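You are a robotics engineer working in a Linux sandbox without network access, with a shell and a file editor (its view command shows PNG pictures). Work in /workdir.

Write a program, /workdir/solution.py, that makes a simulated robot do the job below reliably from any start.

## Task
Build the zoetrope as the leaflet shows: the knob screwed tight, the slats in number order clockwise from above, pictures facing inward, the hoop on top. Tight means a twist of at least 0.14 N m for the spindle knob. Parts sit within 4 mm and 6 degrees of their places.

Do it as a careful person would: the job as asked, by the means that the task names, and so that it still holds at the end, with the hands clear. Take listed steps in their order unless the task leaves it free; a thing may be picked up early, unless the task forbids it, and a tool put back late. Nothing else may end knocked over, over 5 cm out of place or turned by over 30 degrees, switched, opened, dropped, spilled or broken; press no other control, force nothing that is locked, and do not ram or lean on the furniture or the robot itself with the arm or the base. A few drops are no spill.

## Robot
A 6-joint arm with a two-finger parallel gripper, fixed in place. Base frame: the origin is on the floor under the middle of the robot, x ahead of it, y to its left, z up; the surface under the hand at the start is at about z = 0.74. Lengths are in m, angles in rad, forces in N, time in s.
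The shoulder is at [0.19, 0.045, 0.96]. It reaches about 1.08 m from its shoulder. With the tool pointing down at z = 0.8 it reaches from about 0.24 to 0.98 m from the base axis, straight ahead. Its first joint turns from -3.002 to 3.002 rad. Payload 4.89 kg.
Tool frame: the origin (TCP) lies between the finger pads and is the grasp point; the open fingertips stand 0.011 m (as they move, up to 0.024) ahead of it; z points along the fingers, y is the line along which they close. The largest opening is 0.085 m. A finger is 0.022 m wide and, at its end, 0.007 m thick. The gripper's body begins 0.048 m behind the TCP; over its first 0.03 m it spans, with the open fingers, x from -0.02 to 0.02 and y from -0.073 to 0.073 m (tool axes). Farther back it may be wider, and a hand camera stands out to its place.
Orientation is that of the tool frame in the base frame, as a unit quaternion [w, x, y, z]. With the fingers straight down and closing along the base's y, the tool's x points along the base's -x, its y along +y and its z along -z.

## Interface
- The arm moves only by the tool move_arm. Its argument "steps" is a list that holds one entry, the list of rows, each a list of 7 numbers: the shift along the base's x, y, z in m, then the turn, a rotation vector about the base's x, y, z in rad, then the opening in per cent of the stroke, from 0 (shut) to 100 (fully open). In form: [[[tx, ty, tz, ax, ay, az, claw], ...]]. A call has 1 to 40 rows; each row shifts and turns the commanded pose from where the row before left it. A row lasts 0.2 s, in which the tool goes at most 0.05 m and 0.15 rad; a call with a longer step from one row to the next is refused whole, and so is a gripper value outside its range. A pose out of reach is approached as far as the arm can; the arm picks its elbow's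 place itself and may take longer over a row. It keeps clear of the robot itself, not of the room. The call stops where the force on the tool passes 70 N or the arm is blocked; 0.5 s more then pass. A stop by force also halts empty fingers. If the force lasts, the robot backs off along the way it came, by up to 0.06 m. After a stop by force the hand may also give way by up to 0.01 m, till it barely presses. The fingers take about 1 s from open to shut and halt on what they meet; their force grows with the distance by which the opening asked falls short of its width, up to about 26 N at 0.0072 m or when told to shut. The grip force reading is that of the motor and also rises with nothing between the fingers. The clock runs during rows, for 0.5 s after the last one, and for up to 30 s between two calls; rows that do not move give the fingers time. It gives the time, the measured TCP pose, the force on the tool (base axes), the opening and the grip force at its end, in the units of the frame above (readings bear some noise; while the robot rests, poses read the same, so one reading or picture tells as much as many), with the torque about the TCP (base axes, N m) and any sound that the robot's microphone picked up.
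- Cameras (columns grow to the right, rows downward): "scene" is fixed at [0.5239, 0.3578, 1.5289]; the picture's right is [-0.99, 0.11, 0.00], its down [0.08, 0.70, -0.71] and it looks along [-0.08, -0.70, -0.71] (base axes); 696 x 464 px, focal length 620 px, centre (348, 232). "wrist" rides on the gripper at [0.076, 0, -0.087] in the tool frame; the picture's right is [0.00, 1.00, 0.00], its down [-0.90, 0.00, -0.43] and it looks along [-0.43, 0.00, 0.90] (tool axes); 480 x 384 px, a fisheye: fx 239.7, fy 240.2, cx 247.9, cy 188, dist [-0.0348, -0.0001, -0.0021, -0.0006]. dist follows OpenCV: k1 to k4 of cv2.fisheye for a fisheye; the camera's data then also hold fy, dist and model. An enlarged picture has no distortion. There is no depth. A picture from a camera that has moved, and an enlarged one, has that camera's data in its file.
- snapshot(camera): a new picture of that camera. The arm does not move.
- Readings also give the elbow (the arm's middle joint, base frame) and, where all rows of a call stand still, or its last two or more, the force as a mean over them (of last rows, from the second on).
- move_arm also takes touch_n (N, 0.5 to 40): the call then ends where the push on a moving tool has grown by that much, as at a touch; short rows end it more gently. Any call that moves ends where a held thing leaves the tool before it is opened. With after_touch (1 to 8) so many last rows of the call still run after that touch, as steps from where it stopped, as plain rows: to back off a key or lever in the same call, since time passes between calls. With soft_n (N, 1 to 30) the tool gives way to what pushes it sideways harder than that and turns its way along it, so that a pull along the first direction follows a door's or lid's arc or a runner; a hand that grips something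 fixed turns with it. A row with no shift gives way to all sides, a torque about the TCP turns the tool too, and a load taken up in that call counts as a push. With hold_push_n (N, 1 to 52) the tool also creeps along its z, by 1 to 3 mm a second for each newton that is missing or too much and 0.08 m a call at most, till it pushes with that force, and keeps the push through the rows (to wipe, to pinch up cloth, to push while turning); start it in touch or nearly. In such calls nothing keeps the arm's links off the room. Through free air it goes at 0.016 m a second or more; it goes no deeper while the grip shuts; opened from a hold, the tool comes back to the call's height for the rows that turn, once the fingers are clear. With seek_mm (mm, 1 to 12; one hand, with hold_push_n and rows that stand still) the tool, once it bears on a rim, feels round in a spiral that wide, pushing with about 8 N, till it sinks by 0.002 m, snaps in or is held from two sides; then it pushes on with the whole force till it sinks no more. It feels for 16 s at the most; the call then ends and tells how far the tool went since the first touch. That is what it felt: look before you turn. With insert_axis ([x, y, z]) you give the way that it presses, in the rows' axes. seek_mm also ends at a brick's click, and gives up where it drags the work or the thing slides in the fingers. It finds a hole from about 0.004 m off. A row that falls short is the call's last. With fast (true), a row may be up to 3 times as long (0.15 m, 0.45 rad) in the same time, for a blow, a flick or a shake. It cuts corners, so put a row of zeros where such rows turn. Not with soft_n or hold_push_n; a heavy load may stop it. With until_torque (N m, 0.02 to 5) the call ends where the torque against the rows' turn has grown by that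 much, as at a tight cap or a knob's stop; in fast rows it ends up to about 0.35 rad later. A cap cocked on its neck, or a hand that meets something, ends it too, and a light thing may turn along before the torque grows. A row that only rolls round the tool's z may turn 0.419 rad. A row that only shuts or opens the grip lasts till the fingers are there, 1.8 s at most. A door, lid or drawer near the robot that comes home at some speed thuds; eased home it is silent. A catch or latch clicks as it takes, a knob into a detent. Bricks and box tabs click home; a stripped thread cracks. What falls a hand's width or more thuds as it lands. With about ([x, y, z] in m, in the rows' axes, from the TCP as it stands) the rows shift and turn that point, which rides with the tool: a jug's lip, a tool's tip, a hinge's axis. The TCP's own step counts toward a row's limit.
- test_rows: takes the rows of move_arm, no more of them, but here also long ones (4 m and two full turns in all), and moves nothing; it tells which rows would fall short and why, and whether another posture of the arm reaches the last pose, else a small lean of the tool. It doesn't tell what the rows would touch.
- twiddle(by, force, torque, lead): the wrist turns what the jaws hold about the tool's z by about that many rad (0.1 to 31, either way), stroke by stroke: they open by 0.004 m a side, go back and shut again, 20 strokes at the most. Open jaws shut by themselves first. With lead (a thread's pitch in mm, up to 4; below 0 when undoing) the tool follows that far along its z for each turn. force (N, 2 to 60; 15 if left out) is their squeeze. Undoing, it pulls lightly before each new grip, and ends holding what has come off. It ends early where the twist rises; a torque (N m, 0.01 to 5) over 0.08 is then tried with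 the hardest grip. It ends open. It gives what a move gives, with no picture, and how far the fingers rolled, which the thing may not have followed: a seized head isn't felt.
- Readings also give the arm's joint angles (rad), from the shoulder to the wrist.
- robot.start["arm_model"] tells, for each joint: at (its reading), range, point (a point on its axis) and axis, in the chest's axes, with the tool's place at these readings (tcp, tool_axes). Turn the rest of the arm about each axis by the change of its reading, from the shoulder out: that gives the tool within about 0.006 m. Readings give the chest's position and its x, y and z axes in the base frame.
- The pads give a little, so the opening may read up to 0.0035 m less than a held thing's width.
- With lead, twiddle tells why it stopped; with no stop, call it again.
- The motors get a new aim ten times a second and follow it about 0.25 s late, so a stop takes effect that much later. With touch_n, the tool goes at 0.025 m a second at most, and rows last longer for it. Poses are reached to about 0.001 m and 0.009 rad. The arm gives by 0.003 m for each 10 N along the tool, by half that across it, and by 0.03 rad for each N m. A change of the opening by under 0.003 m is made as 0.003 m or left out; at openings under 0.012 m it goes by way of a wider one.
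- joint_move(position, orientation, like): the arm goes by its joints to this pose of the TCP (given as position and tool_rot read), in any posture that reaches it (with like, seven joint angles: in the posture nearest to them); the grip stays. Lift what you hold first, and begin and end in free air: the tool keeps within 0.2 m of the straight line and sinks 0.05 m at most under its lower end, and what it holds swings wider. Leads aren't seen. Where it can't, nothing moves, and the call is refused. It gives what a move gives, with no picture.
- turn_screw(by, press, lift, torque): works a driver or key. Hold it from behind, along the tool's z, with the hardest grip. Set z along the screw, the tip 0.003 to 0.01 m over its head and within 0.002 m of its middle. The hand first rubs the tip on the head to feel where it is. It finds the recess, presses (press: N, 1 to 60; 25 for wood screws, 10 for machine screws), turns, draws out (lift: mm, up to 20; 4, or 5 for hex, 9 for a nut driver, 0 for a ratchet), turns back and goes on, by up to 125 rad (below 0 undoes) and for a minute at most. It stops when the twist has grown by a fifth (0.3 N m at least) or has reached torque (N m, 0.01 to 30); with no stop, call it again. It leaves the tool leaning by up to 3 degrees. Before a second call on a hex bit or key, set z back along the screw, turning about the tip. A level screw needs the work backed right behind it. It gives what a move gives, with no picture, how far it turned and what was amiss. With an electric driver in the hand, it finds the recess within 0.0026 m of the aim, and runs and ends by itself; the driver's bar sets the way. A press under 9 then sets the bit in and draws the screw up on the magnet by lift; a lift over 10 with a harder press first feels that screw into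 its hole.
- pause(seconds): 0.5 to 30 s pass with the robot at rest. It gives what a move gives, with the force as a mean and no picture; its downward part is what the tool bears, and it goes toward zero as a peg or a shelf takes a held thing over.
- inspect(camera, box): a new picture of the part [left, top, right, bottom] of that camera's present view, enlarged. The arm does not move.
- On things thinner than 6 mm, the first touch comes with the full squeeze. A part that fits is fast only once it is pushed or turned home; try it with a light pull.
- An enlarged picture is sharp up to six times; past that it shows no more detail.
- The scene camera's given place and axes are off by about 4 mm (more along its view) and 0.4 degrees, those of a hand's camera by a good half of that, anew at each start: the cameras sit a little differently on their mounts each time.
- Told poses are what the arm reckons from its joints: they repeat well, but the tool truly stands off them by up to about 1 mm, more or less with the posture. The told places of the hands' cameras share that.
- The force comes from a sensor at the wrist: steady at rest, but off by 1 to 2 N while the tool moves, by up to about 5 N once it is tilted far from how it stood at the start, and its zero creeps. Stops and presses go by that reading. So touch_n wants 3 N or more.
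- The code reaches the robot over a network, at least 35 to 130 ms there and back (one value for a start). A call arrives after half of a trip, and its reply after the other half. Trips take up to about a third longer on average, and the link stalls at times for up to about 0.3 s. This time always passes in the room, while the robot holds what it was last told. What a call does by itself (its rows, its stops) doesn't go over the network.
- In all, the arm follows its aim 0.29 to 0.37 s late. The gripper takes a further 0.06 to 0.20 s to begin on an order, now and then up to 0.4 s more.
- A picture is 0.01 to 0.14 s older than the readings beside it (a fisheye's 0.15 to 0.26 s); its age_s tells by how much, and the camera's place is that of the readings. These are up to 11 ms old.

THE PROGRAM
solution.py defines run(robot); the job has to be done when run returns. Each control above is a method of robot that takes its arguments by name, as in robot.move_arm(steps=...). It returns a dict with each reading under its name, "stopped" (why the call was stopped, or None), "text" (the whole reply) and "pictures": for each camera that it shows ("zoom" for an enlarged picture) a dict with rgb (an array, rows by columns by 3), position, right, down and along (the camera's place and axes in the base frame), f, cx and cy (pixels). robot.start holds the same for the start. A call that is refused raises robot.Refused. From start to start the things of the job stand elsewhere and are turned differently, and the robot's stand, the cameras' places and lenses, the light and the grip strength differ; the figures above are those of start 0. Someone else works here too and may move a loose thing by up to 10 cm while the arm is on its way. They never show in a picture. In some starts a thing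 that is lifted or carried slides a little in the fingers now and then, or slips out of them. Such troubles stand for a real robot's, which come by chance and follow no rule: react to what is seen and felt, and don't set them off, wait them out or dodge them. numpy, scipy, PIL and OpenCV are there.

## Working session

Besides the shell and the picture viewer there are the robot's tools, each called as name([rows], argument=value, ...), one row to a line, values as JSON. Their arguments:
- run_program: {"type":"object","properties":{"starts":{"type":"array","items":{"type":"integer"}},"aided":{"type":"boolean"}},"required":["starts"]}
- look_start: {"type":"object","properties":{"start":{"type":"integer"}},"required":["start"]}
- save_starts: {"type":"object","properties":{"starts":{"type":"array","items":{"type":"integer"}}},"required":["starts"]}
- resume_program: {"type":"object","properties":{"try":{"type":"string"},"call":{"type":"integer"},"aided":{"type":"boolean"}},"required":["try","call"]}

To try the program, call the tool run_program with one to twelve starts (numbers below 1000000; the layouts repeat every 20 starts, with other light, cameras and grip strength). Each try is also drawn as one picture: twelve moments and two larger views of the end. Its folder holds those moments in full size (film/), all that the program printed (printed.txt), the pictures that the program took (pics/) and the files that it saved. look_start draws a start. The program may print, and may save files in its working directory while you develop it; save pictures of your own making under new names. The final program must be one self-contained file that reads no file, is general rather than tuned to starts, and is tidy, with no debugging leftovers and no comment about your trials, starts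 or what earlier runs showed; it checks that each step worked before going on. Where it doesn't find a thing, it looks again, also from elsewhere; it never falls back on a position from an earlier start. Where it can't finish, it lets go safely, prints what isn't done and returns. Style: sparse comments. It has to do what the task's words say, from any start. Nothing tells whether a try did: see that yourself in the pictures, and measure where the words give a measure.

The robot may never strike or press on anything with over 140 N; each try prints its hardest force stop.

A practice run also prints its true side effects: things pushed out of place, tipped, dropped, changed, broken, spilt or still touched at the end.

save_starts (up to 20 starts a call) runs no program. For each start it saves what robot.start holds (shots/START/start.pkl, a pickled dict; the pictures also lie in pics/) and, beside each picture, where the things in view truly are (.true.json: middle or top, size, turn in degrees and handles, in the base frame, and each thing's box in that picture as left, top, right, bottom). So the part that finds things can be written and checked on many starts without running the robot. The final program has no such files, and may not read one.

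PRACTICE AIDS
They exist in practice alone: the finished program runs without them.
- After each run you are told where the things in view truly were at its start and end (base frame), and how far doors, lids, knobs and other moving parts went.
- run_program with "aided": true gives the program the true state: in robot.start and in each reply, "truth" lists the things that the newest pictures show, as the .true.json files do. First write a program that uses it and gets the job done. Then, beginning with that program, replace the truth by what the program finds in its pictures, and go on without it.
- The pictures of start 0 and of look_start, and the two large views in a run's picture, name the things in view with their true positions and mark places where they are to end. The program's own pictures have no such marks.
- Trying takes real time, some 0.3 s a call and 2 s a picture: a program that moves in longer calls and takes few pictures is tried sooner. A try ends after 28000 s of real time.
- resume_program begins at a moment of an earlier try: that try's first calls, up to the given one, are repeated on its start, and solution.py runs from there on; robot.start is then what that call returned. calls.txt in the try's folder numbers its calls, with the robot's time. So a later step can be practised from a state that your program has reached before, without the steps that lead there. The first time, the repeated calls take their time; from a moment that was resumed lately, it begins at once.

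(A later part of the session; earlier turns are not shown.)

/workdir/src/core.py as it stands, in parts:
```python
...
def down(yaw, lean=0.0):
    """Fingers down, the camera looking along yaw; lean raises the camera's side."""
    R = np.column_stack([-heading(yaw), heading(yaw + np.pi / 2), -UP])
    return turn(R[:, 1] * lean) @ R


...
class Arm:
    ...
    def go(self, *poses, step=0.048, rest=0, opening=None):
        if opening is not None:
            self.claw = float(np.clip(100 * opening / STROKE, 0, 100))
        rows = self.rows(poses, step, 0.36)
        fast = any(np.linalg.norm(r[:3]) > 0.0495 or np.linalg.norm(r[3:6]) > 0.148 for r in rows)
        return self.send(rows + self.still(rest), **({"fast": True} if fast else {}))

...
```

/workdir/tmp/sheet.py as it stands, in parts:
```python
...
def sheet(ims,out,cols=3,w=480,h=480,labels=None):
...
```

```bash
cd /workdir && cat src/vis0.py tmp/geo.py tmp/cal.py tmp/big.py src/e4.py src/e5.py src/explib.py tmp/sheet.py; cat runs/011_start25/calls.txt | head -20; cat runs/011_start25/printed.txt | head; ls runs/011_start25 runs/011_start25/pics
```

```text
import numpy as np, cv2, pickle
from scipy.spatial.transform import Rotation as Rot
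from scipy.optimize import least_squares
class View:
    def __init__(s,c,fix=None):
        s.rgb=c['rgb']; s.f,s.cx,s.cy=c['f'],c['cx']-.5,c['cy']-.5
        A=np.array([c['right'],c['down'],c['along']]).T
        u,_,vt=np.linalg.svd(A); s.A0=u@vt; s.p0=np.array(c['position'])
        s.img=cv2.GaussianBlur(s.rgb.astype(np.float32),(0,0),0.8)
        s.set(np.zeros(6) if fix is None else fix)
    def set(s,fix):
        s.p=s.p0+s.A0@fix[:3]; s.A=s.A0@Rot.from_rotvec(fix[3:]).as_matrix()
    def px(s,P):
        q=(np.asarray(P,float)-s.p)@s.A
        return np.stack([s.cx+s.f*q[...,0]/q[...,2],s.cy+s.f*q[...,1]/q[...,2]],-1)
    def on(s,uv,z):
        uv=np.asarray(uv,float)
        d=np.stack([(uv[...,0]-s.cx)/s.f,(uv[...,1]-s.cy)/s.f,np.ones(uv.shape[:-1])],-1)@s.A.T
        return s.p+d*((z-s.p[2])/d[...,2])[...,None]
    def at(s,uv,img=None):
        uv=uv.astype(np.float32)
        return cv2.remap(s.img if img is None else img,uv[...,0],uv[...,1],cv2.INTER_CUBIC,borderMode=cv2.BORDER_REPLICATE)
    def top(s,c,half,res):
        g=np.arange(-half,half,res); X,Y=np.meshgrid(g+c[0],c[1]-g)
        return s.at(s.px(np.stack([X,Y,np.full_like(X,c[2])],-1)),s.rgb)
def edges(v,P,N,reach,sign=0,chan=None):
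    a=v.px(P); T=np.cross(N,[0,0,1.]) if N.shape[-1]==3 else None
    t=v.px(P+1e-4*T)-a; n=np.stack([t[:,1],-t[:,0]],-1); n/=np.linalg.norm(n,axis=1)[:,None]
    n*=np.sign(np.sum(n*(v.px(P+1e-4*N)-a),1))[:,None]
    k=np.arange(-reach-1,reach+1.01,0.5)
    pr=v.at(a[:,None]+n[:,None]*k[None,:,None])
    g=pr[:,2:]-pr[:,:-2]
    g=np.linalg.norm(g,axis=-1) if sign==0 else sign*g@(np.ones(3)/3 if chan is None else np.array(chan))
    i=np.argmax(g[:,1:-1],1)+1; r=np.arange(len(a))
    l,m,h=g[r,i-1],g[r,i],g[r,i+1]
    off=k[i+1]+0.5*np.clip(0.5*(l-h)/np.minimum(l-2*m+h,-1e-6),-1,1)
    return a+n*off[:,None],n,m
import sys; sys.path.insert(0,'/workdir/src')
from vis0 import *
from sheet import sheet
fix=np.array([1.66e-3,9e-5,-7.6e-4,3.15e-3,-1.7e-3,-6.7e-4])
L=pickle.load(open('runs/005_start8/log.pkl','rb')); L4=pickle.load(open('runs/004_start8/log.pkl','rb'))
def circ(c,r,n=72):
    a=np.arange(n)*2*np.pi/n; N=np.stack([np.cos(a),np.sin(a),0*a],-1); return c+r*N,N
def fitc(V,x,reaches,sign=0,chan=None,free=(0,1,2,3),side=None):
    x=np.array(x,float); free=list(free)
    for reach in reaches:
        P,N=circ(x[:3],x[3]); obs=[edges(v,P,N,reach,sign,chan) for v in V]
        W=[np.ones(len(P)) if side is None else (side*np.sum((v.p-P)*N,1)>0)*1. for v in V]
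        def res(y):
            z=x.copy(); z[free]=y; P,_=circ(z[:3],z[3])
            return np.concatenate([np.sum((v.px(P)-q)*n,1)*w for v,(q,n,m),w in zip(V,obs,W)])
        s=least_squares(res,x[free],loss='cauchy',f_scale=0.5,x_scale=1e-3); x[free]=s.x
    print(np.round(x,5),np.median(np.abs(s.fun[s.fun!=0]))); return x
if __name__=='__main__':
    B=[View(c,fix) for c in L if c['tag']=='base']; T=[View(c,fix) for c in L if c['tag']=='tip']
    b=fitc(B,[0.316,-0.415,0.745,0.065],[25,12,6,3,2],-1,[1,-.5,-.5])
    def tri(V,uv):
        s=least_squares(lambda P:np.concatenate([v.px(P)-q for v,q in zip(V,uv)]),[0.31,-0.41,0.8]); print(s.x,s.fun); return s.x
    t=tri([T[0],T[2]],[(399,301),(84,436)])
    t=fitc([T[0],T[2]],[*t,0.003],[4,3,2])
    sh=tri(T,[(383,226),(313,416),(101,356)])
    sh=fitc(T,[*sh,0.005],[4,3,2])
    ft=tri([T[1],T[2]],[(293,147),(151,105)])
    # rings: radial profiles on top plane
    for tag,c,z in (('col',[0.43,-0.283],0.778),('collar',[0.49,-0.33],0.756),('bearing',[0.678,-0.239],0.757),('drum',[0.53,-0.109],0.777)):
        v=[View(k,fix) for k in L4 if k['tag']==tag and k['f']>1000][0]
        x=fitc([v],[c[0]+.0007,c[1],z,0.0053],[14,8,4,2],1,free=(0,1,3))
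        rr=np.arange(0.003,0.019,0.00005)
        pr=np.array([v.at(v.px(circ(x[:3],r)[0])[None])[0] for r in rr])
        g=np.median(np.linalg.norm(np.gradient(pr,axis=0),axis=-1),1)
        print(tag,[(round(rr[i]*1000,2),round(float(g[i]),1)) for i in range(1,len(g)-1) if g[i]>g[i-1] and g[i]>g[i+1] and g[i]>1.5])
    K=[View(c,fix) for c in L if c['tag']=='knob']
    s=least_squares(lambda P:np.concatenate([v.px(P)-q for v,q in zip(K,[(71,334),(318,409)])]),[0.68,-0.3,0.76]); print(s.x,s.fun)
    k=fitc(K,[*s.x,0.004],[6,3,2],1); k2=fitc(K,[*k[:3],0.012],[10,6,3,2],-1)
import sys; sys.path.insert(0,'/workdir/src')
from vis0 import *
L=[c for c in pickle.load(open('runs/005_start8/log.pkl','rb')) if c['tag']=='drum']
V=[View(c) for c in L]
def slots(c,yaw,r,l,w):
    P=[];N=[]
    for k in range(12):
        a=yaw+k*np.pi/6; e=np.array([np.cos(a),np.sin(a),0]); t=np.array([-e[1],e[0],0])
        for s in (-1,1):
            for u in np.linspace(-.013,.013,7): P.append(c+e*(r+s*w/2)+t*u); N.append(s*e)
            for u in (-.0008,.0008): P.append(c+e*(r+u)+t*s*l/2); N.append(s*t)
    return np.array(P),np.array(N)
x=np.r_[np.zeros(6),0.53,-0.109,0.762,np.radians(-57),0.074,0.035,0.005]
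from sheet import sheet
def draw():
    ims=[]
    for v in V[:6]:
        v.set(x[:6]); im=cv2.resize(v.rgb[...,::-1],None,fx=1,fy=1)
        for p in v.px(slots(x[6:9],*x[9:])[0]): cv2.circle(im,tuple(int(round(q*16)) for q in p),12,(0,0,255),-1,shift=4)
        ims.append(im)
    sheet(ims,'tmp/a.png')
for reach in (10,6,4,3,2,2):
    P,N=slots(x[6:9],*x[9:]); obs=[]
    for v in V:
        v.set(x[:6]); obs.append(edges(v,P,N,reach,1))
    def res(y):
        P,_=slots(y[6:9],*y[9:]); o=[]
        for v,(q,n,m) in zip(V,obs):
            v.set(y[:6]); o.append(np.sum((v.px(P)-q)*n,1)*(m>10))
        return np.r_[np.concatenate(o),y[:3]/0.002,y[3:6]/0.004]
    s=least_squares(res,x,loss='soft_l1',f_scale=0.3,x_scale=1e-3); x=s.x
    print(reach,np.round(x,5),np.median(np.abs(s.fun)))
for v,(q,n,m) in zip(V,obs):
    v.set(x[:6])
    s=least_squares(lambda y:np.sum((v.px(slots(y[:3],y[3],*x[10:])[0])-q)*n,1)*(m>10),x[6:10],loss='soft_l1',f_scale=0.3,x_scale=1e-3)
    print(np.round((s.x-x[6:10])*1000,2),np.median(np.abs(s.fun)),v.f)
draw()
import sys,json; sys.path.insert(0,'/workdir/src')
from vis0 import *
from sheet import sheet
def topmap(v,x0,x1,y0,y1,z,res):
    X,Y=np.meshgrid(np.arange(x0,x1,res),np.arange(y0,y1,res)); P=np.stack([X,Y,np.full_like(X,z)],-1)
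    uv=v.px(P); ok=((P-v.p)@v.A[:,2]>0.05)&(uv[...,0]>0)&(uv[...,1]>0)&(uv[...,0]<v.rgb.shape[1]-1)&(uv[...,1]<v.rgb.shape[0]-1)
    return v.at(uv),ok,P
def rim(F,ok,r,d,lim,n=24):
    S=np.zeros_like(F); h,w=F.shape
    def sh(A,dx,dy): return cv2.warpAffine(A,np.float32([[1,0,-dx],[0,1,-dy]]),(w,h))
    okf=ok.astype(np.float32)
    for a in np.arange(n)*2*np.pi/n:
        c,s=np.cos(a),np.sin(a)
        S+=np.clip((sh(F,(r-d)*c,(r-d)*s)-sh(F,(r+d)*c,(r+d)*s))/lim,-1,1)*sh(okf,(r+d)*c,(r+d)*s)*sh(okf,(r-d)*c,(r-d)*s)
    return S/n
out={}
for s in range(20):
    d=pickle.load(open(f'shots/{s}/start.pkl','rb')); v=View(d['pictures']['scene']); res=0.003
    T,ok,P=topmap(v,-0.4,1.1,-1.1,0.7,0.757,res); sm=T.sum(-1)+30
    red=(T[...,0]-T[...,1])/sm-np.maximum(T[...,1]-T[...,2],0)/sm; wood=np.minimum((T[...,0]-T[...,2])/sm,2*(T[...,1]-T[...,2])/sm)
    def best(S):
        S=cv2.GaussianBlur(S,(0,0),1.5); i=np.unravel_index(S.argmax(),S.shape); p=P[i]; m=S[i]; S[np.linalg.norm(P-p,axis=-1)<0.1]=0; return p[:2],m,S.max()
    b=best(rim(red,ok,0.07/res,0.009/res,0.12)); h=best((rim(red,ok,0.086/res,0.010/res,0.12)-rim(red,ok,0.063/res,0.010/res,0.12))/2); w=best(rim(wood,ok,0.087/res,0.009/res,0.08))
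    th=json.load(open(f'shots/{s}/pics/000_scene.true.json'))['things']+json.load(open(f'shots/{s}/pics/000_wrist.true.json'))['things']
    D=np.array([t['centre'][:2] for t in th if t['name']=='drum floor'][0])
    sl=np.unique([t['centre'][:2] for t in th if 'slat' in t['name']],axis=0); ry=np.radians([t['yaw'] for t in th if 'slat' in t['name']][0])
    u=-np.array([np.cos(ry),np.sin(ry)]); n=np.array([u[1],-u[0]]); loc=lambda p:np.round([(p-b[0])@u,(p-b[0])@n],2)
    f=lambda r:f'{np.round(r[0],3)} {r[1]:.2f}/{r[2]:.2f}'
    print(s,'B',f(b),'H',f(h),'D',f(w),'err',round(np.linalg.norm(w[0]-D),3),'| drum',loc(D),'hoop',loc(h[0]),'rack',loc(sl.mean(0)),'hoop az',round(np.degrees(np.arctan2(h[0][1],h[0][0]))), 'far slat',round(np.linalg.norm(sl,axis=1).max(),2))
    out[s]=dict(B=b[0],H=h[0],D=D,rack=sl.mean(0),ry=ry,small=[loc(np.array(t['centre'][:2])) for t in th if t['name'] in('wooden column','brass collar','ball bearing')])
A=np.concatenate([o['small'] for o in out.values()]); print(A.min(0),A.max(0))
pickle.dump(out,open('tmp/big.pkl','wb'))
def run(robot):
    a=Arm(robot)
    S=np.array([0.33205,-0.4100]); R=down(-0.9)
    a.go([0.35,-0.35,0.93],R); a.go([0.35,-0.35,0.90],R)
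    def step(d,n=1):
        r=a.take(robot.move_arm(steps=[[[*d,0,0,0,a.claw]]+[[0,0,0,0,0,0,a.claw]]*n])); print('step',d,r['position'],r['tool_rot'],r['joint angles'])
    for d in [[0,0,0]]+[[0.0002,0,0]]*6+[[-0.0002,0,0]]*8+[[0,0.0005,0]]*3+[[0,-0.0005,0]]*4+[[0,0,0.0005]]*3+[[0,0,-0.0005]]*4: step(d)
    def ring(xy,z0,h,dia,grip,seat,tag):
        zt=z0+grip+0.024
        a.go([*a.p[:2],0.93]); a.go([*xy,0.93],R,claw=(dia+0.016)/0.085*100)
        a.go([*xy,zt+0.02],R); a.go([*xy,zt],R,v=0.01)
        brief(a.go(claw=0,hold=5))
        a.go([*a.p[:2],0.93]); a.go([*S,0.93],R)
        off=zt-z0
        a.go([*S,0.861+off+0.006],R)
        zoomat(a,np.array([*S,0.865]),0.03,tag)
        brief(a.go([*S,seat+off-0.002],R,touch_n=5,v=0.02))
        print(tag,'bottom at',a.p[2]-off,'seat',seat)
        brief(a.go(claw=(dia+0.01)/0.085*100,hold=3))
        a.go([*a.p[:2],0.93])
    ring([0.42986,-0.28332],0.748,0.03,0.032,0.016,0.760,'col')
    ring([0.49094,-0.3307],0.748,0.008,0.024,0.001,0.790,'collar')
    ring([0.67904,-0.23948],0.748,0.009,0.028,0.001,0.798,'bearing')
    ring([0.5309,-0.1091],0.748,0.029,0.032,0.019,0.807,'drum')
    ring([0.6878,-0.1563],0.748,0.008,0.024,0.001,0.836,'collar')
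    zoomat(a,np.array([*S,0.83]),0.1,'stack')
    xy=[0.7009,-0.31245]; zt=0.740+0.007+0.024
    a.go([*xy,0.93],R,claw=55); a.go([*xy,zt+0.02],R); a.go([*xy,zt],R,v=0.01)
    brief(a.go(claw=0,hold=5))
    a.go([*a.p[:2],0.93]); a.go([*S,0.93],R); off=zt-0.74
    a.go([*S,0.861+off+0.006],R)
    zoomat(a,np.array([*S,0.865]),0.03,'knob')
    brief(a.go([*S,0.85+off],R,touch_n=4,v=0.001))
    print('knob bottom',a.p[2]-off)
    for i in range(4):
        r=a.take(robot.twiddle(by=25,force=15,torque=0.2,lead=1.25)); brief(r); print('knob bottom',a.p[2]-off,r['clock'],[k for k in r])
        zoomat(a,np.array([*S,0.86]),0.03,'knob')
    save()
FIX=np.array([1.66e-3,9e-5,-7.6e-4,3.15e-3,-1.7e-3,-6.7e-4])
def slots(c,yaw,r=0.074,l=0.0346,w=0.0043):
    P=[];N=[]
    for k in range(12):
        a=yaw+k*np.pi/6; e=np.array([np.cos(a),np.sin(a),0]); t=np.array([-e[1],e[0],0])
        for s in (-1,1):
            for u in np.linspace(-.013,.013,7): P.append(c+e*(r+s*w/2)+t*u); N.append(s*e)
            for u in (-.0008,.0008): P.append(c+e*(r+u)+t*s*l/2); N.append(s*t)
    return np.array(P),np.array(N)
def fitdrum(c,x):
    v=View(c,FIX); x=np.array(x)
    ys=np.radians(np.arange(-15,15,.5))+x[3]
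    def sc(y):
        P,N=slots(x[:3],y); return np.mean(v.at(v.px(P+N*.001)[None])-v.at(v.px(P-N*.001)[None]))
    x[3]=max(ys,key=sc)
    for reach in (6,4,2,2):
        P,N=slots(x[:3],x[3]); q,n,m=edges(v,P,N,reach,1)
        s=least_squares(lambda y:np.sum((v.px(slots(y[:3],y[3])[0])-q)*n,1)*(m>10),x,loss='cauchy',f_scale=0.3,x_scale=1e-3); x=s.x
    print('drum',np.round(x,5)); return x
def run(robot):
    t0=time.time()
    a=Arm(robot); S=np.array([0.332,-0.41,0.8225])
    a.claw=50
    a.go([*a.p[:2],0.93]); 
    ry=np.radians(-137); row=np.array([np.cos(ry),np.sin(ry),0]); nrm=np.array([np.sin(ry),-np.cos(ry),0])
    P=np.array([0.211,-0.625,0.838])
    a.go(P+nrm*0.03+[0,0,0.06],down(ry+np.pi/2),claw=100); zoomat(a,P-[0,0,0.04],0.06,'face')
    a.go(P+[0,0,0.05],down(ry),claw=25); zoomat(a,P-[0,0,0.02],0.04,'edge')
    a.go(P+[0,0,0.0]); zoomat(a,P-[0,0,0.02],0.04,'edge')
    brief(a.go(claw=0,hold=4)); zoomat(a,P-[0,0,0.035],0.05,'held0')
    off=a.p-[P[0],P[1],0.748]
    a.go(a.p+[0,0,0.02],v=0.01); a.go(a.p+[0,0,0.10])
    print('t',time.time()-t0)
    a.go([*S[:2],0.97])
    x=fitdrum(zoomat(a,S,0.1,'drum'),[*S,np.radians(-57)])
    k=round((ry+np.pi/2-x[3])/(np.pi/6)); ang=x[3]+k*np.pi/6
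    e=np.array([np.cos(ang),np.sin(ang),0]); t=np.array([-e[1],e[0],0]); R=down(ang-np.pi/2)
    T=x[:3]+0.074*e+[0,0,off[2]]
    a.go(T+[0,0,0.03],R); zoomat(a,T-[0,0,off[2]-0.02],0.03,'over'); zoomat(a,T-[0,0,off[2]-0.05],0.06,'over'); zoomat(a,S,0.1,'drum')
    c=robot.start['pictures'].get('scene') or a.snap('scene'); u,v=proj(c,T-[0,0,0.04]); a.zoom([u-58,v-39,u+58,v+39],'scene','side')
    print('t',time.time()-t0)
    for dr,dt in ((0,0),(.001,0),(-.001,0),(.002,0),(-.002,0),(0,.001),(0,-.001),(0,.002),(0,0)):
        Q=T+dr*e+dt*t
        a.go(Q+[0,0,0.004],R)
        d=a.p-T
        rows=[[0,0,-0.001,0,0,0,0]]*14
        r=a.take(robot.move_arm(steps=[rows],touch_n=4)); d2=a.p-T
        print('TRY',dr,dt,'from',np.round([d@e*1e3,d@t*1e3,d[2]*1e3],2),'to',np.round([d2@e*1e3,d2@t*1e3,d2[2]*1e3],2),r['contact_force'],r['wrist_torque'],bool(r['stopped']))
        if (dr,dt)==(0,0): zoomat(a,T-[0,0,off[2]-0.02],0.05,'in')
        a.go([*a.p[:2],T[2]+0.004],v=0.005)
        x2=fitdrum(zoomat(a,S,0.1,'drum'),x) if dt else x
    print('t',time.time()-t0)
    save()
import numpy as np, cv2, pickle, time, os
from scipy.spatial.transform import Rotation as Rot
LOG=[]
def down(yaw):
    c,s=np.cos(yaw),np.sin(yaw)
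    return np.array([[-c,-s,0],[-s,c,0],[0,0,-1.]])
class Arm:
    def __init__(s,robot):
        s.r=robot; s.claw=100; s.take(robot.start)
    def take(s,r):
        s.last=r
        if 'position' in r:
            s.p=np.array(r['position']); w,x,y,z=r['tool_rot']; s.R=Rot.from_quat([x,y,z,w]).as_matrix()
        return r
    def go(s,p=None,R=None,claw=None,v=0.045,w=0.14,hold=1,**k):
        p=s.p if p is None else np.array(p); R=s.R if R is None else R
        if claw is not None: s.claw=claw
        d=p-s.p; rv=Rot.from_matrix(R@s.R.T).as_rotvec()
        n=int(max(1,np.ceil(np.linalg.norm(d)/v),np.ceil(np.linalg.norm(rv)/w)))
        rows=[[*map(float,d/n),*map(float,rv/n),s.claw]]*n+[[0,0,0,0,0,0,s.claw]]*hold
        r=s.take(s.r.move_arm(steps=[rows],**k))
        print('go',np.round(p,4),'->',s.p,'rot err',np.round(Rot.from_matrix(R@s.R.T).as_rotvec(),4),r['stopped'],r['contact_force'],r['gripper_width'],r['clock'],list(r.get('pictures',{})))
        return r
    def snap(s,cam='wrist',tag=''):
        r=s.r.snapshot(camera=cam); LOG.append(dict(r['pictures'][cam],tag=tag,p=s.p,R=s.R,truth=r.get('truth'))); return LOG[-1]
    def zoom(s,box,cam='wrist',tag=''):
        r=s.r.inspect(camera=cam,box=[int(b) for b in box]); LOG.append(dict(r['pictures']['zoom'],tag=tag,p=s.p,R=s.R,box=box,truth=r.get('truth'))); return LOG[-1]
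def save(): pickle.dump(LOG,open('log.pkl','wb'))
def proj(c,P):
    q=(np.asarray(P,float)-c['position'])@np.array([c['right'],c['down'],c['along']]).T
    if c.get('model')=='fisheye':
        r=np.hypot(q[...,0],q[...,1]); t=np.arctan2(r,q[...,2]); k=c['dist']
        td=t*(1+k[0]*t**2+k[1]*t**4+k[2]*t**6+k[3]*t**8)/np.maximum(r,1e-9)
        return np.stack([c['cx']+c['f']*td*q[...,0],c['cy']+c['fy']*td*q[...,1]],-1)
    return np.stack([c['cx']+c['f']*q[...,0]/q[...,2],c['cy']+c['f']*q[...,1]/q[...,2]],-1)
def unproj(c,uv,z):
    uv=np.asarray(uv,float)
    d=np.stack([(uv[...,0]-c['cx'])/c['f'],(uv[...,1]-c['cy'])/c['f'],np.ones(uv.shape[:-1])],-1)@np.array([c['right'],c['down'],c['along']])
    return c['position']+d*((z-c['position'][2])/d[...,2])[...,None]
def zoomat(a,P,rad,tag=''):
    c=dict(f=239.7,fy=240.2,cx=247.9,cy=188.0,model='fisheye',dist=[-0.0348,-0.0001,-0.0021,-0.0006]); c['position']=a.p+a.R@[0.076,0,-0.086]
    c['right'],c['down'],c['along']=(a.R@np.array([[0,1,0],[-0.9024,0,-0.431],[-0.431,0,0.9024]]).T).T
    u,v=proj(c,P); h=max(40,rad/np.linalg.norm(P-c['position'])*240)
    return a.zoom([u-h,v-h,u+h,v+h],tag=tag)
def brief(r):
    print('   ',' | '.join(l for l in r['text'].split('\n') if not l.startswith(('chest','elbow','joint','clock'))))
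import sys,cv2,numpy as np,glob
def sheet(ims,out,cols=3,w=480,h=480,labels=None):
    o=np.zeros((h*((len(ims)+cols-1)//cols),w*cols,3),np.uint8)
    for i,im in enumerate(ims):
        s=min(w/im.shape[1],h/im.shape[0])
        if abs(s-1)>1e-6: im=cv2.resize(im,None,fx=s,fy=s,interpolation=cv2.INTER_AREA if s<1 else cv2.INTER_CUBIC)
        im=im[:h,:w].copy()
        if labels: cv2.putText(im,str(labels[i]),(3,14),0,0.45,(0,0,255),1)
        o[i//cols*h:i//cols*h+im.shape[0],i%cols*w:i%cols*w+im.shape[1]]=im
    cv2.imwrite(out,o)
if __name__=='__main__':
    cols,w,h=map(int,sys.argv[1].split(',')); f=sys.argv[2:]
    sheet([cv2.imread(x) for x in f],'/workdir/tmp/a.png',cols,w,h,[x.split('/')[-1][:-4] for x in f])
1 1.2 s move_arm
2 1.2 s inspect
3 1.3 s inspect
4 2.3 s move_arm
5 2.3 s inspect
6 3.2 s move_arm
7 3.3 s inspect
8 4.2 s move_arm
9 4.3 s inspect
10 7.8 s move_arm
11 7.9 s inspect
12 9.4 s move_arm
13 9.5 s inspect
14 11.0 s move_arm
15 11.1 s inspect
16 13.0 s move_arm
17 13.1 s inspect
18 15.2 s move_arm
19 15.2 s inspect
20 17.0 s move_arm
False [-439.8 -466.2  -77.6] [0.     0.     0.1203] 0.001 1.2 2
False [-570.2 -434.9  195.7] [0.     0.     1.4103] 0.004 2.3 7
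False [-559.7 -412.6  192.4] [ 0.      0.     -1.1717] 0.003 3.2 9
False [-532.2 -424.3  192.4] [0.     0.     0.1283] 0.003 4.2 12
51.420900106430054
runs/011_start25:
calls.txt
film
film.png
log.pkl
pics
printed.txt
solution.py

runs/011_start25/pics:
000_scene.json
000_scene.png
000_wrist.json
000_wrist.png
002_zoom.json
002_zoom.png
003_zoom.json
003_zoom.png
005_zoom.json
005_zoom.png
007_zoom.json
007_zoom.png
009_zoom.json
009_zoom.png
012_zoom.json
012_zoom.png
014_zoom.json
014_zoom.png
016_zoom.json
016_zoom.png
019_zoom.json
019_zoom.png
021_zoom.json
021_zoom.png
023_zoom.json
023_zoom.png
026_zoom.json
026_zoom.png
028_zoom.json
028_zoom.png
029_zoom.json
029_zoom.png
```

View /workdir/start0/pics/000_scene.png

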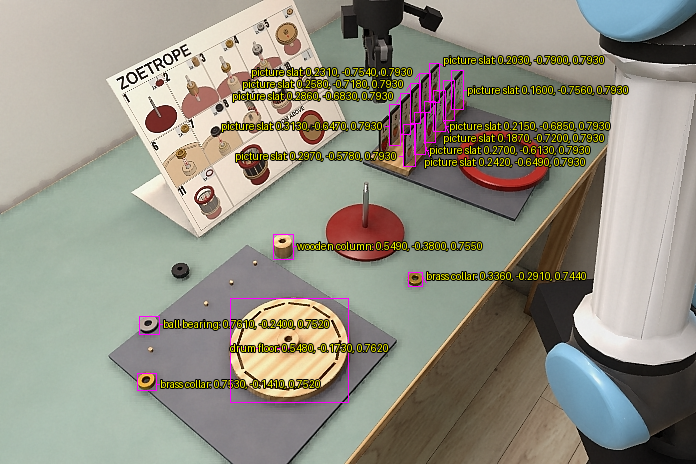

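```bash
cd /workdir && python3 - <<'E'
import pickle,numpy as np
big=pickle.load(open('tmp/big.pkl','rb'))
for s in range(20):
    d=pickle.load(open(f'shots/{s}/start.pkl','rb'))
    print(s,d['position'],d['tool_rot'],d['joint angles'],np.round(big[s]['B'],2),np.round(big[s]['H'],2), d['chest position'] if 'chest position' in d else '')
print(d.keys()); print(d['arm_model'])
E
cat > src/e7.py <<'E'
def run(robot):
    a=Arm(robot); print(a.p,a.joints)
    tgt=(np.array([0.45,-0.35,1.15]),down(-0.9))
    rows=a.rows([tgt],0.09,0.36)
    print(len(rows),np.round(rows[0],3))
    print(robot.test_rows(steps=[rows])['text'])
    ok=a.go(tgt,step=0.09); print(ok,a.reply['text'])
E
cat src/core.py src/e7.py > solution.py
```

```text
0 [0.3784, -0.5046, 0.9922] [0.0, 0.0, 1.0, 0.0] [-1.234, 0.271, 0.0, 1.653, 1.923, 1.571, -1.236] [ 0.41 -0.4 ] [ 0.11 -0.57] [-0.0002, 0.0, 0.9601]
1 [0.4571, -0.1318, 1.0646] [0.0, 0.0, 1.0, 0.0] [-0.646, -0.213, 0.0, 1.958, 1.747, 1.571, -0.646] [ 0.4  -0.41] [ 0.12 -0.56] [-0.0, 0.0001, 0.9599]
2 [0.4086, -0.4061, 1.0516] [0.0, 0.0, 1.0, 0.0] [-1.115, 0.086, 0.0, 1.716, 1.803, 1.571, -1.115] [ 0.37 -0.43] [ 0.01 -0.58] [0.0001, -0.0, 0.9599]
3 [0.5654, -0.2937, 1.0438] [-0.001, 0.0, 1.0, 0.001] [-0.757, 0.208, 0.0, 1.593, 1.799, 1.571, -0.757] [ 0.37 -0.51] [ 0.03 -0.7 ] [-0.0001, -0.0001, 0.96]
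4 [0.1152, -0.4543, 1.0827] [0.0, 0.0, 1.0, 0.0] [-1.747, -0.119, 0.0, 1.836, 1.716, 1.571, -1.749] [ 0.34 -0.53] [ 0.09 -0.63] [0.0001, -0.0, 0.96]
5 [0.3615, -0.2399, 1.0383] [0.0, 0.0, 1.0, 0.0] [-1.028, -0.288, 0.0, 2.084, 1.796, 1.571, -1.028] [ 0.25 -0.49] [-0.08 -0.71] [0.0, 0.0001, 0.96]
6 [-0.0568, -0.5863, 1.0901] [0.0, 0.0, 1.0, 0.0] [-1.993, 0.22, 0.0, 1.459, 1.681, 1.571, -1.993] [ 0.4 -0.4] [ 0.13 -0.51] [-0.0, 0.0001, 0.9599]
7 [-0.015, -0.4907, 1.036] [0.0, 0.001, 1.0, 0.0] [-1.995, 0.002, 0.0, 1.847, 1.848, 1.571, -1.993] [ 0.34 -0.46] [ 0.06 -0.56] [-0.0001, 0.0, 0.96]
8 [0.3836, -0.3923, 0.9866] [0.001, 0.001, 1.0, -0.001] [-1.148, 0.072, 0.0, 1.908, 1.981, 1.569, -1.147] [ 0.31 -0.4 ] [-0.01 -0.6 ] [-0.0001, 0.0001, 0.9599]
9 [0.0704, -0.4667, 1.0577] [0.0, 0.0, 1.0, 0.0] [-1.84, -0.084, 0.0, 1.871, 1.787, 1.571, -1.84] [ 0.28 -0.46] [-0.07 -0.62] [0.0001, 0.0001, 0.9599]
10 [0.2121, -0.4052, 1.0422] [0.0, 0.0, 1.0, 0.0] [-1.527, -0.162, 0.0, 1.977, 1.815, 1.571, -1.527] [ 0.37 -0.51] [ 0.12 -0.59] [0.0001, -0.0, 0.96]
11 [0.5405, 0.1481, 1.0715] [0.0, -0.001, 1.0, 0.001] [0.028, -0.002, 0.0, 1.756, 1.752, 1.569, 0.026] [ 0.67 -0.16] [ 0.54 -0.41] [0.0001, -0.0, 0.9602]
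12 [0.5052, -0.306, 1.0523] [0.0, 0.0, 1.0, 0.0] [-0.853, 0.098, 0.0, 1.702, 1.799, 1.571, -0.852] [ 0.32 -0.55] [ 0.02 -0.74] [0.0, -0.0, 0.96]
13 [0.3905, -0.2827, 1.0605] [-0.001, 0.001, 1.0, 0.001] [-1.021, -0.166, 0.0, 1.934, 1.766, 1.571, -1.019] [ 0.4 -0.4] [ 0.1  -0.59] [0.0003, -0.0001, 0.96]
14 [0.3931, -0.2736, 1.0779] [0.0, -0.001, 1.0, 0.0] [-1.004, -0.185, 0.0, 1.904, 1.719, 1.571, -1.005] [ 0.31 -0.41] [-0.01 -0.62] [-0.0001, -0.0, 0.96]
15 [0.4578, -0.3889, 1.025] [0.0, 0.0, 1.0, 0.0] [-1.018, 0.154, 0.0, 1.709, 1.862, 1.571, -1.018] [ 0.26 -0.49] [-0.06 -0.67] [-0.0001, -0.0, 0.96]
16 [0.1591, -0.613, 1.0458] [0.0, 0.0, 1.0, 0.0] [-1.628, 0.291, 0.0, 1.482, 1.775, 1.571, -1.628] [ 0.31 -0.43] [-0.02 -0.56] [0.0001, 0.0001, 0.96]
17 [-0.0397, -0.5589, 1.0128] [0.0, 0.001, 1.0, 0.0] [-1.984, 0.188, 0.0, 1.7, 1.888, 1.571, -1.984] [ 0.31 -0.43] [ 0.03 -0.5 ] [-0.0, -0.0002, 0.96]
18 [0.0351, -0.5724, 1.0401] [0.0, 0.001, 1.0, 0.0] [-1.85, 0.183, 0.0, 1.635, 1.819, 1.571, -1.848] [ 0.37 -0.44] [ 0.13 -0.53] [0.0002, 0.0, 0.9602]
19 [0.0726, -0.61, 1.0469] [0.001, 0.001, 1.0, 0.0] [-1.772, 0.265, 0.0, 1.513, 1.78, 1.569, -1.772] [ 0.4 -0.4] [ 0.09 -0.52] [-0.0, 0.0, 0.9602]
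dict_keys(['stopped', 'text', 'clock', 'position', 'tool_rot', 'contact_force', 'wrist_torque', 'gripper_width', 'finger_force', 'joint angles', 'elbow', 'chest position', 'chest axes', 'pictures', 'arm_model'])
{'at': [-1.77221, 0.26529, 0.0, 1.5139, 1.77971, 1.56975, -1.77116], 'range': [[-2.96706, 2.96706], [-1.65806, 1.95477], [0.0, 0.0], [0.03491, 2.86234], [-1.15192, 4.76475], [-2.96706, 2.96706], [-3.05433, 3.05433]], 'point': [[0.06, 0.0, 0.0], [0.1952, -0.0276, 0.0], [0.1952, -0.0276, 0.0], [0.0446, -0.1106, 0.4101], [-0.0321, -0.4864, 0.329], [0.0923, -0.5118, 0.329], [0.0724, -0.6098, 0.229]], 'axis': [[0.0, 0.0, 1.0], [0.9798, -0.2, 0.0], [0.0, 0.0, 0.0], [0.9798, -0.2, 0.0], [-0.9798, 0.2, 0.0], [0.2, 0.9798, -0.0004], [0.0009, -0.0006, -1.0]], 'slides': [False, False, False, False, False, False, False], 'tcp': [0.0725, -0.6099, 0.087], 'tool_axes': [[-1.0, 0.001, -0.0009], [0.001, 1.0, -0.0006], [0.0009, -0.0006, -1.0]]}
```

run_program(starts=[25,38], aided=true)

```text
start 25: the program ran to its end; ended at 3 s after 2 calls; force stops 0; side effects: none; picture: runs/012_start25/film.png
truly, at the start (base frame, m): wooden column middle [0.731, -0.221, 0.755], turned -8.0 degrees; brass collar middle [0.558, -0.227, 0.752], turned 39.0 degrees; ball bearing middle [0.608, -0.353, 0.751], turned -155.0 degrees; drum floor middle [0.431, -0.3, 0.762], turned 41.0 degrees; brass collar middle [0.167, -0.427, 0.744], turned 84.0 degrees; picture slat middle [0.148, -0.751, 0.793], turned -128.0 degrees; picture slat middle [0.132, -0.682, 0.793], turned -128.0 degrees; picture slat middle [0.092, -0.822, 0.793], turned -128.0 degrees; picture slat middle [0.021, -0.823, 0.793], turned -128.0 degrees; picture slat middle [0.077, -0.753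, 0.793], turned -128.0 degrees; picture slat middle [0.12, -0.787, 0.793], turned -128.0 degrees; picture slat middle [0.16, -0.646, 0.793], turned -128.0 degrees; picture slat middle [0.176, -0.716, 0.793], turned -128.0 degrees; picture slat middle [0.049, -0.788, 0.793], turned -128.0 degrees; picture slat middle [0.064, -0.857, 0.793], turned -128.0 degrees; picture slat middle [0.105, -0.717, 0.793], turned -128.0 degrees
truly, at the end (base frame, m): wooden column middle [0.731, -0.221, 0.755], turned -8.0 degrees; brass collar middle [0.558, -0.227, 0.752], turned 39.0 degrees; ball bearing middle [0.608, -0.353, 0.751], turned -155.0 degrees; drum floor middle [0.431, -0.3, 0.762], turned 41.0 degrees; brass collar middle [0.167, -0.427, 0.744], turned 84.0 degrees; picture slat middle [0.148, -0.751, 0.793], turned -128.0 degrees; picture slat middle [0.132, -0.682, 0.793], turned -128.0 degrees; picture slat middle [0.092, -0.822, 0.793], turned -128.0 degrees; picture slat middle [0.021, -0.823, 0.793], turned -128.0 degrees; picture slat middle [0.077, -0.753, 0.793], turned -128.0 degrees; picture slat middle [0.12, -0.787, 0.793], turned -128.0 degrees; picture slat middle [0.16, -0.646, 0.793], turned -128.0 degrees; picture slat middle [0.176, -0.716, 0.793], turned -128.0 degrees; picture slat middle [0.049, -0.788, 0.793], turned -128.0 degrees; picture slat middle [0.064, -0.857, 0.793], turned -128.0 degrees; picture slat middle [0.105, -0.717, 0.793], turned -128.0 degrees
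[-0.1411 -0.7629  1.0677] [-1.998, 0.742, 0.0, 0.735, 1.478, 1.571, -1.998]
9 [ 6.6e-02  4.6e-02  9.0e-03  0.0e+00  0.0e+00 -1.0e-01  1.0e+02]
every row is in reach
True clock: 2.5
position: [0.4502, -0.3483, 1.1487]
tool_rot: [-0.002, 0.435, 0.9, -0.006]
contact_force: [-0.3, 0.1, -0.4]
wrist_torque: [-0.01, -0.06, -0.01]
gripper_width: 0.0853
finger_force: 0.1
joint angles: [-0.983, 0.033, 0.0, 1.522, 1.557, 1.583, -0.082]
elbow: [0.074, -0.0079, 1.385]
joints allow a turn about the tool's z of: [3.142, -2.967]
chest position: [0.0001, -0.0, 0.9599]
chest axes: [[1.0, 0.0002, 0.0], [-0.0002, 1.0, 0.0], [0.0, 0.0, 1.0]]

start 38: the program ran to its end; ended at 1 s after 2 calls; force stops 0; side effects: none; picture: runs/012_start38/film.png
truly, at the start (base frame, m): wooden column middle [0.318, -0.237, 0.755], turned 42.0 degrees; brass collar middle [0.717, -0.233, 0.752], turned -139.0 degrees; ball bearing middle [0.709, -0.364, 0.744], turned 21.0 degrees; drum floor middle [0.567, -0.18, 0.762], turned -123.0 degrees; brass collar middle [0.437, -0.261, 0.752], turned 75.0 degrees; picture slat middle [0.25, -0.721, 0.793], turned -135.0 degrees; picture slat middle [0.243, -0.65, 0.793], turned -135.0 degrees; picture slat middle [0.187, -0.784, 0.793], turned -135.0 degrees; picture slat middle [0.116, -0.777, 0.793], turned -135.0 degrees; picture slat middle [0.18, -0.714, 0.793], turned -135.0 degrees; picture slat middle [0.218, -0.753, 0.793], turned -135.0 degrees; picture slat middle [0.275, -0.618, 0.793], turned -135.0 degrees; picture slat middle [0.282, -0.689, 0.793], turned -135.0 degrees; picture slat middle [0.148, -0.745, 0.793], turned -135.0 degrees; picture slat middle [0.155, -0.816, 0.793], turned -135.0 degrees; picture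 slat middle [0.211, -0.682, 0.793], turned -135.0 degrees
truly, at the end (base frame, m): wooden column middle [0.318, -0.237, 0.755], turned 42.0 degrees; brass collar middle [0.717, -0.233, 0.752], turned -139.0 degrees; ball bearing middle [0.709, -0.364, 0.744], turned 21.0 degrees; drum floor middle [0.567, -0.18, 0.762], turned -123.0 degrees; brass collar middle [0.437, -0.261, 0.752], turned 75.0 degrees; picture slat middle [0.25, -0.721, 0.793], turned -135.0 degrees; picture slat middle [0.243, -0.65, 0.793], turned -135.0 degrees; picture slat middle [0.187, -0.784, 0.793], turned -135.0 degrees; picture slat middle [0.116, -0.777, 0.793], turned -135.0 degrees; picture slat middle [0.18, -0.714, 0.793], turned -135.0 degrees; picture slat middle [0.218, -0.753, 0.793], turned -135.0 degrees; picture slat middle [0.275, -0.618, 0.793], turned -135.0 degrees; picture slat middle [0.282, -0.689, 0.793], turned -135.0 degrees; picture slat middle [0.148, -0.745, 0.793], turned -135.0 degrees; picture slat middle [0.155, -0.816, 0.793], turned -135.0 degrees; picture slat middle [0.211, -0.682, 0.793], turned -135.0 degrees
[-0.1733 -0.7565  0.9879] [-2.04, 0.75, 0.0, 0.923, 1.676, 1.571, -2.04]
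9 [ 6.9e-02  4.5e-02  1.8e-02  0.0e+00  0.0e+00 -1.0e-01  1.0e+02]
would fall short: row 1, 2, 3, 4, 5, 6, 7, 8, 9 (row 1: the arm would meet the robot's body; short by 0.069 m and 0.087 rad; another posture of the arm reaches the last pose)
False clock: 1.0
position: [-0.1608, -0.7485, 0.9911]
tool_rot: [0.0, 0.009, 1.0, -0.001]
contact_force: [-0.9, 0.8, -0.5]
wrist_torque: [-0.13, -0.15, 0.0]
gripper_width: 0.0853
finger_force: 0.0
joint angles: [-2.03, 0.717, 0.0, 0.974, 1.693, 1.571, -2.012]
elbow: [-0.0579, -0.253, 1.28]
out of reach, approached as far as the arm can: row 1 (row 1: the arm would meet the robot's body; short by 0.07 m and 0.087 rad)
joints allow a turn about the tool's z of: [5.061, -1.047]
chest position: [0.0002, 0.0002, 0.96]
chest axes: [[1.0, 0.0, 0.0], [0.0, 1.0, 0.0], [0.0, 0.0, 1.0]]
```

```bash
cd /workdir
python3 - <<'E'
import pickle,sys,numpy as np,cv2
sys.path.insert(0,'tmp')
from sheet import sheet
L=pickle.load(open('runs/009_start8/log.pkl','rb'))
print([(c['tag'],round(c['f'])) for c in L])
sheet([c['rgb'][...,::-1] for c in L[:9]],'tmp/a.png',3,480,480,[c['tag'] for c in L[:9]])
E
```

```text
[('face', 786), ('edge', 1004), ('edge', 685), ('held0', 596), ('drum', 484), ('over', 1394), ('over', 628), ('drum', 374), ('', 578), ('side', 3440), ('in', 728), ('drum', 307), ('drum', 303), ('drum', 309), ('in', 727)]
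```

View /workdir/tmp/a.png

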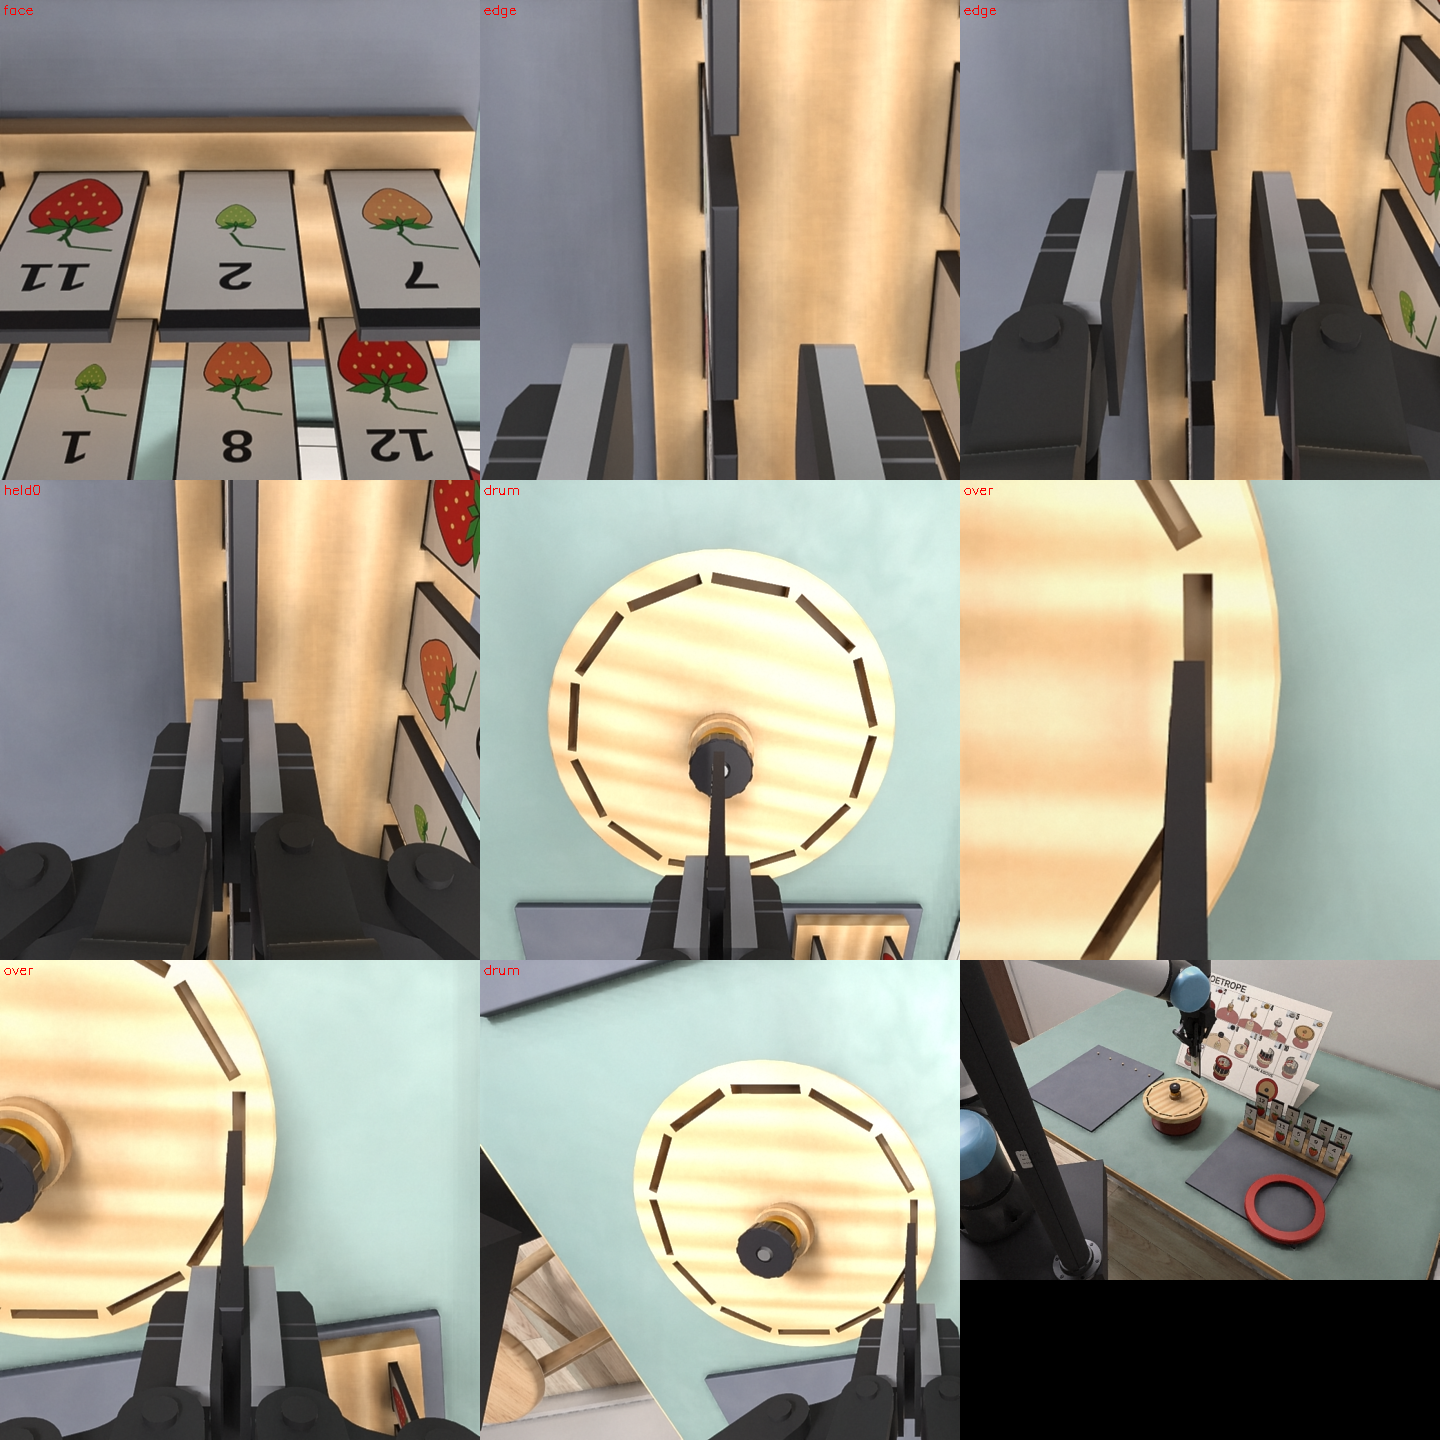

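```bash
cd /workdir && python3 - <<'E'
import pickle,sys,numpy as np,cv2
sys.path.insert(0,'tmp')
from sheet import sheet
ims=[];lab=[]
for s in (22,24,26,29):
    L=pickle.load(open(f'runs/011_start{s}/log.pkl','rb'))['pics']
    for c in L:
        if c['tag'] in('survey','base','rack'): ims.append(c['rgb'][...,::-1]); lab.append(f"{s} {c['tag']} {c['f']:.0f}")
sheet(ims,'tmp/a.png',4,400,400,lab)
E
```

```text
(no output)
```

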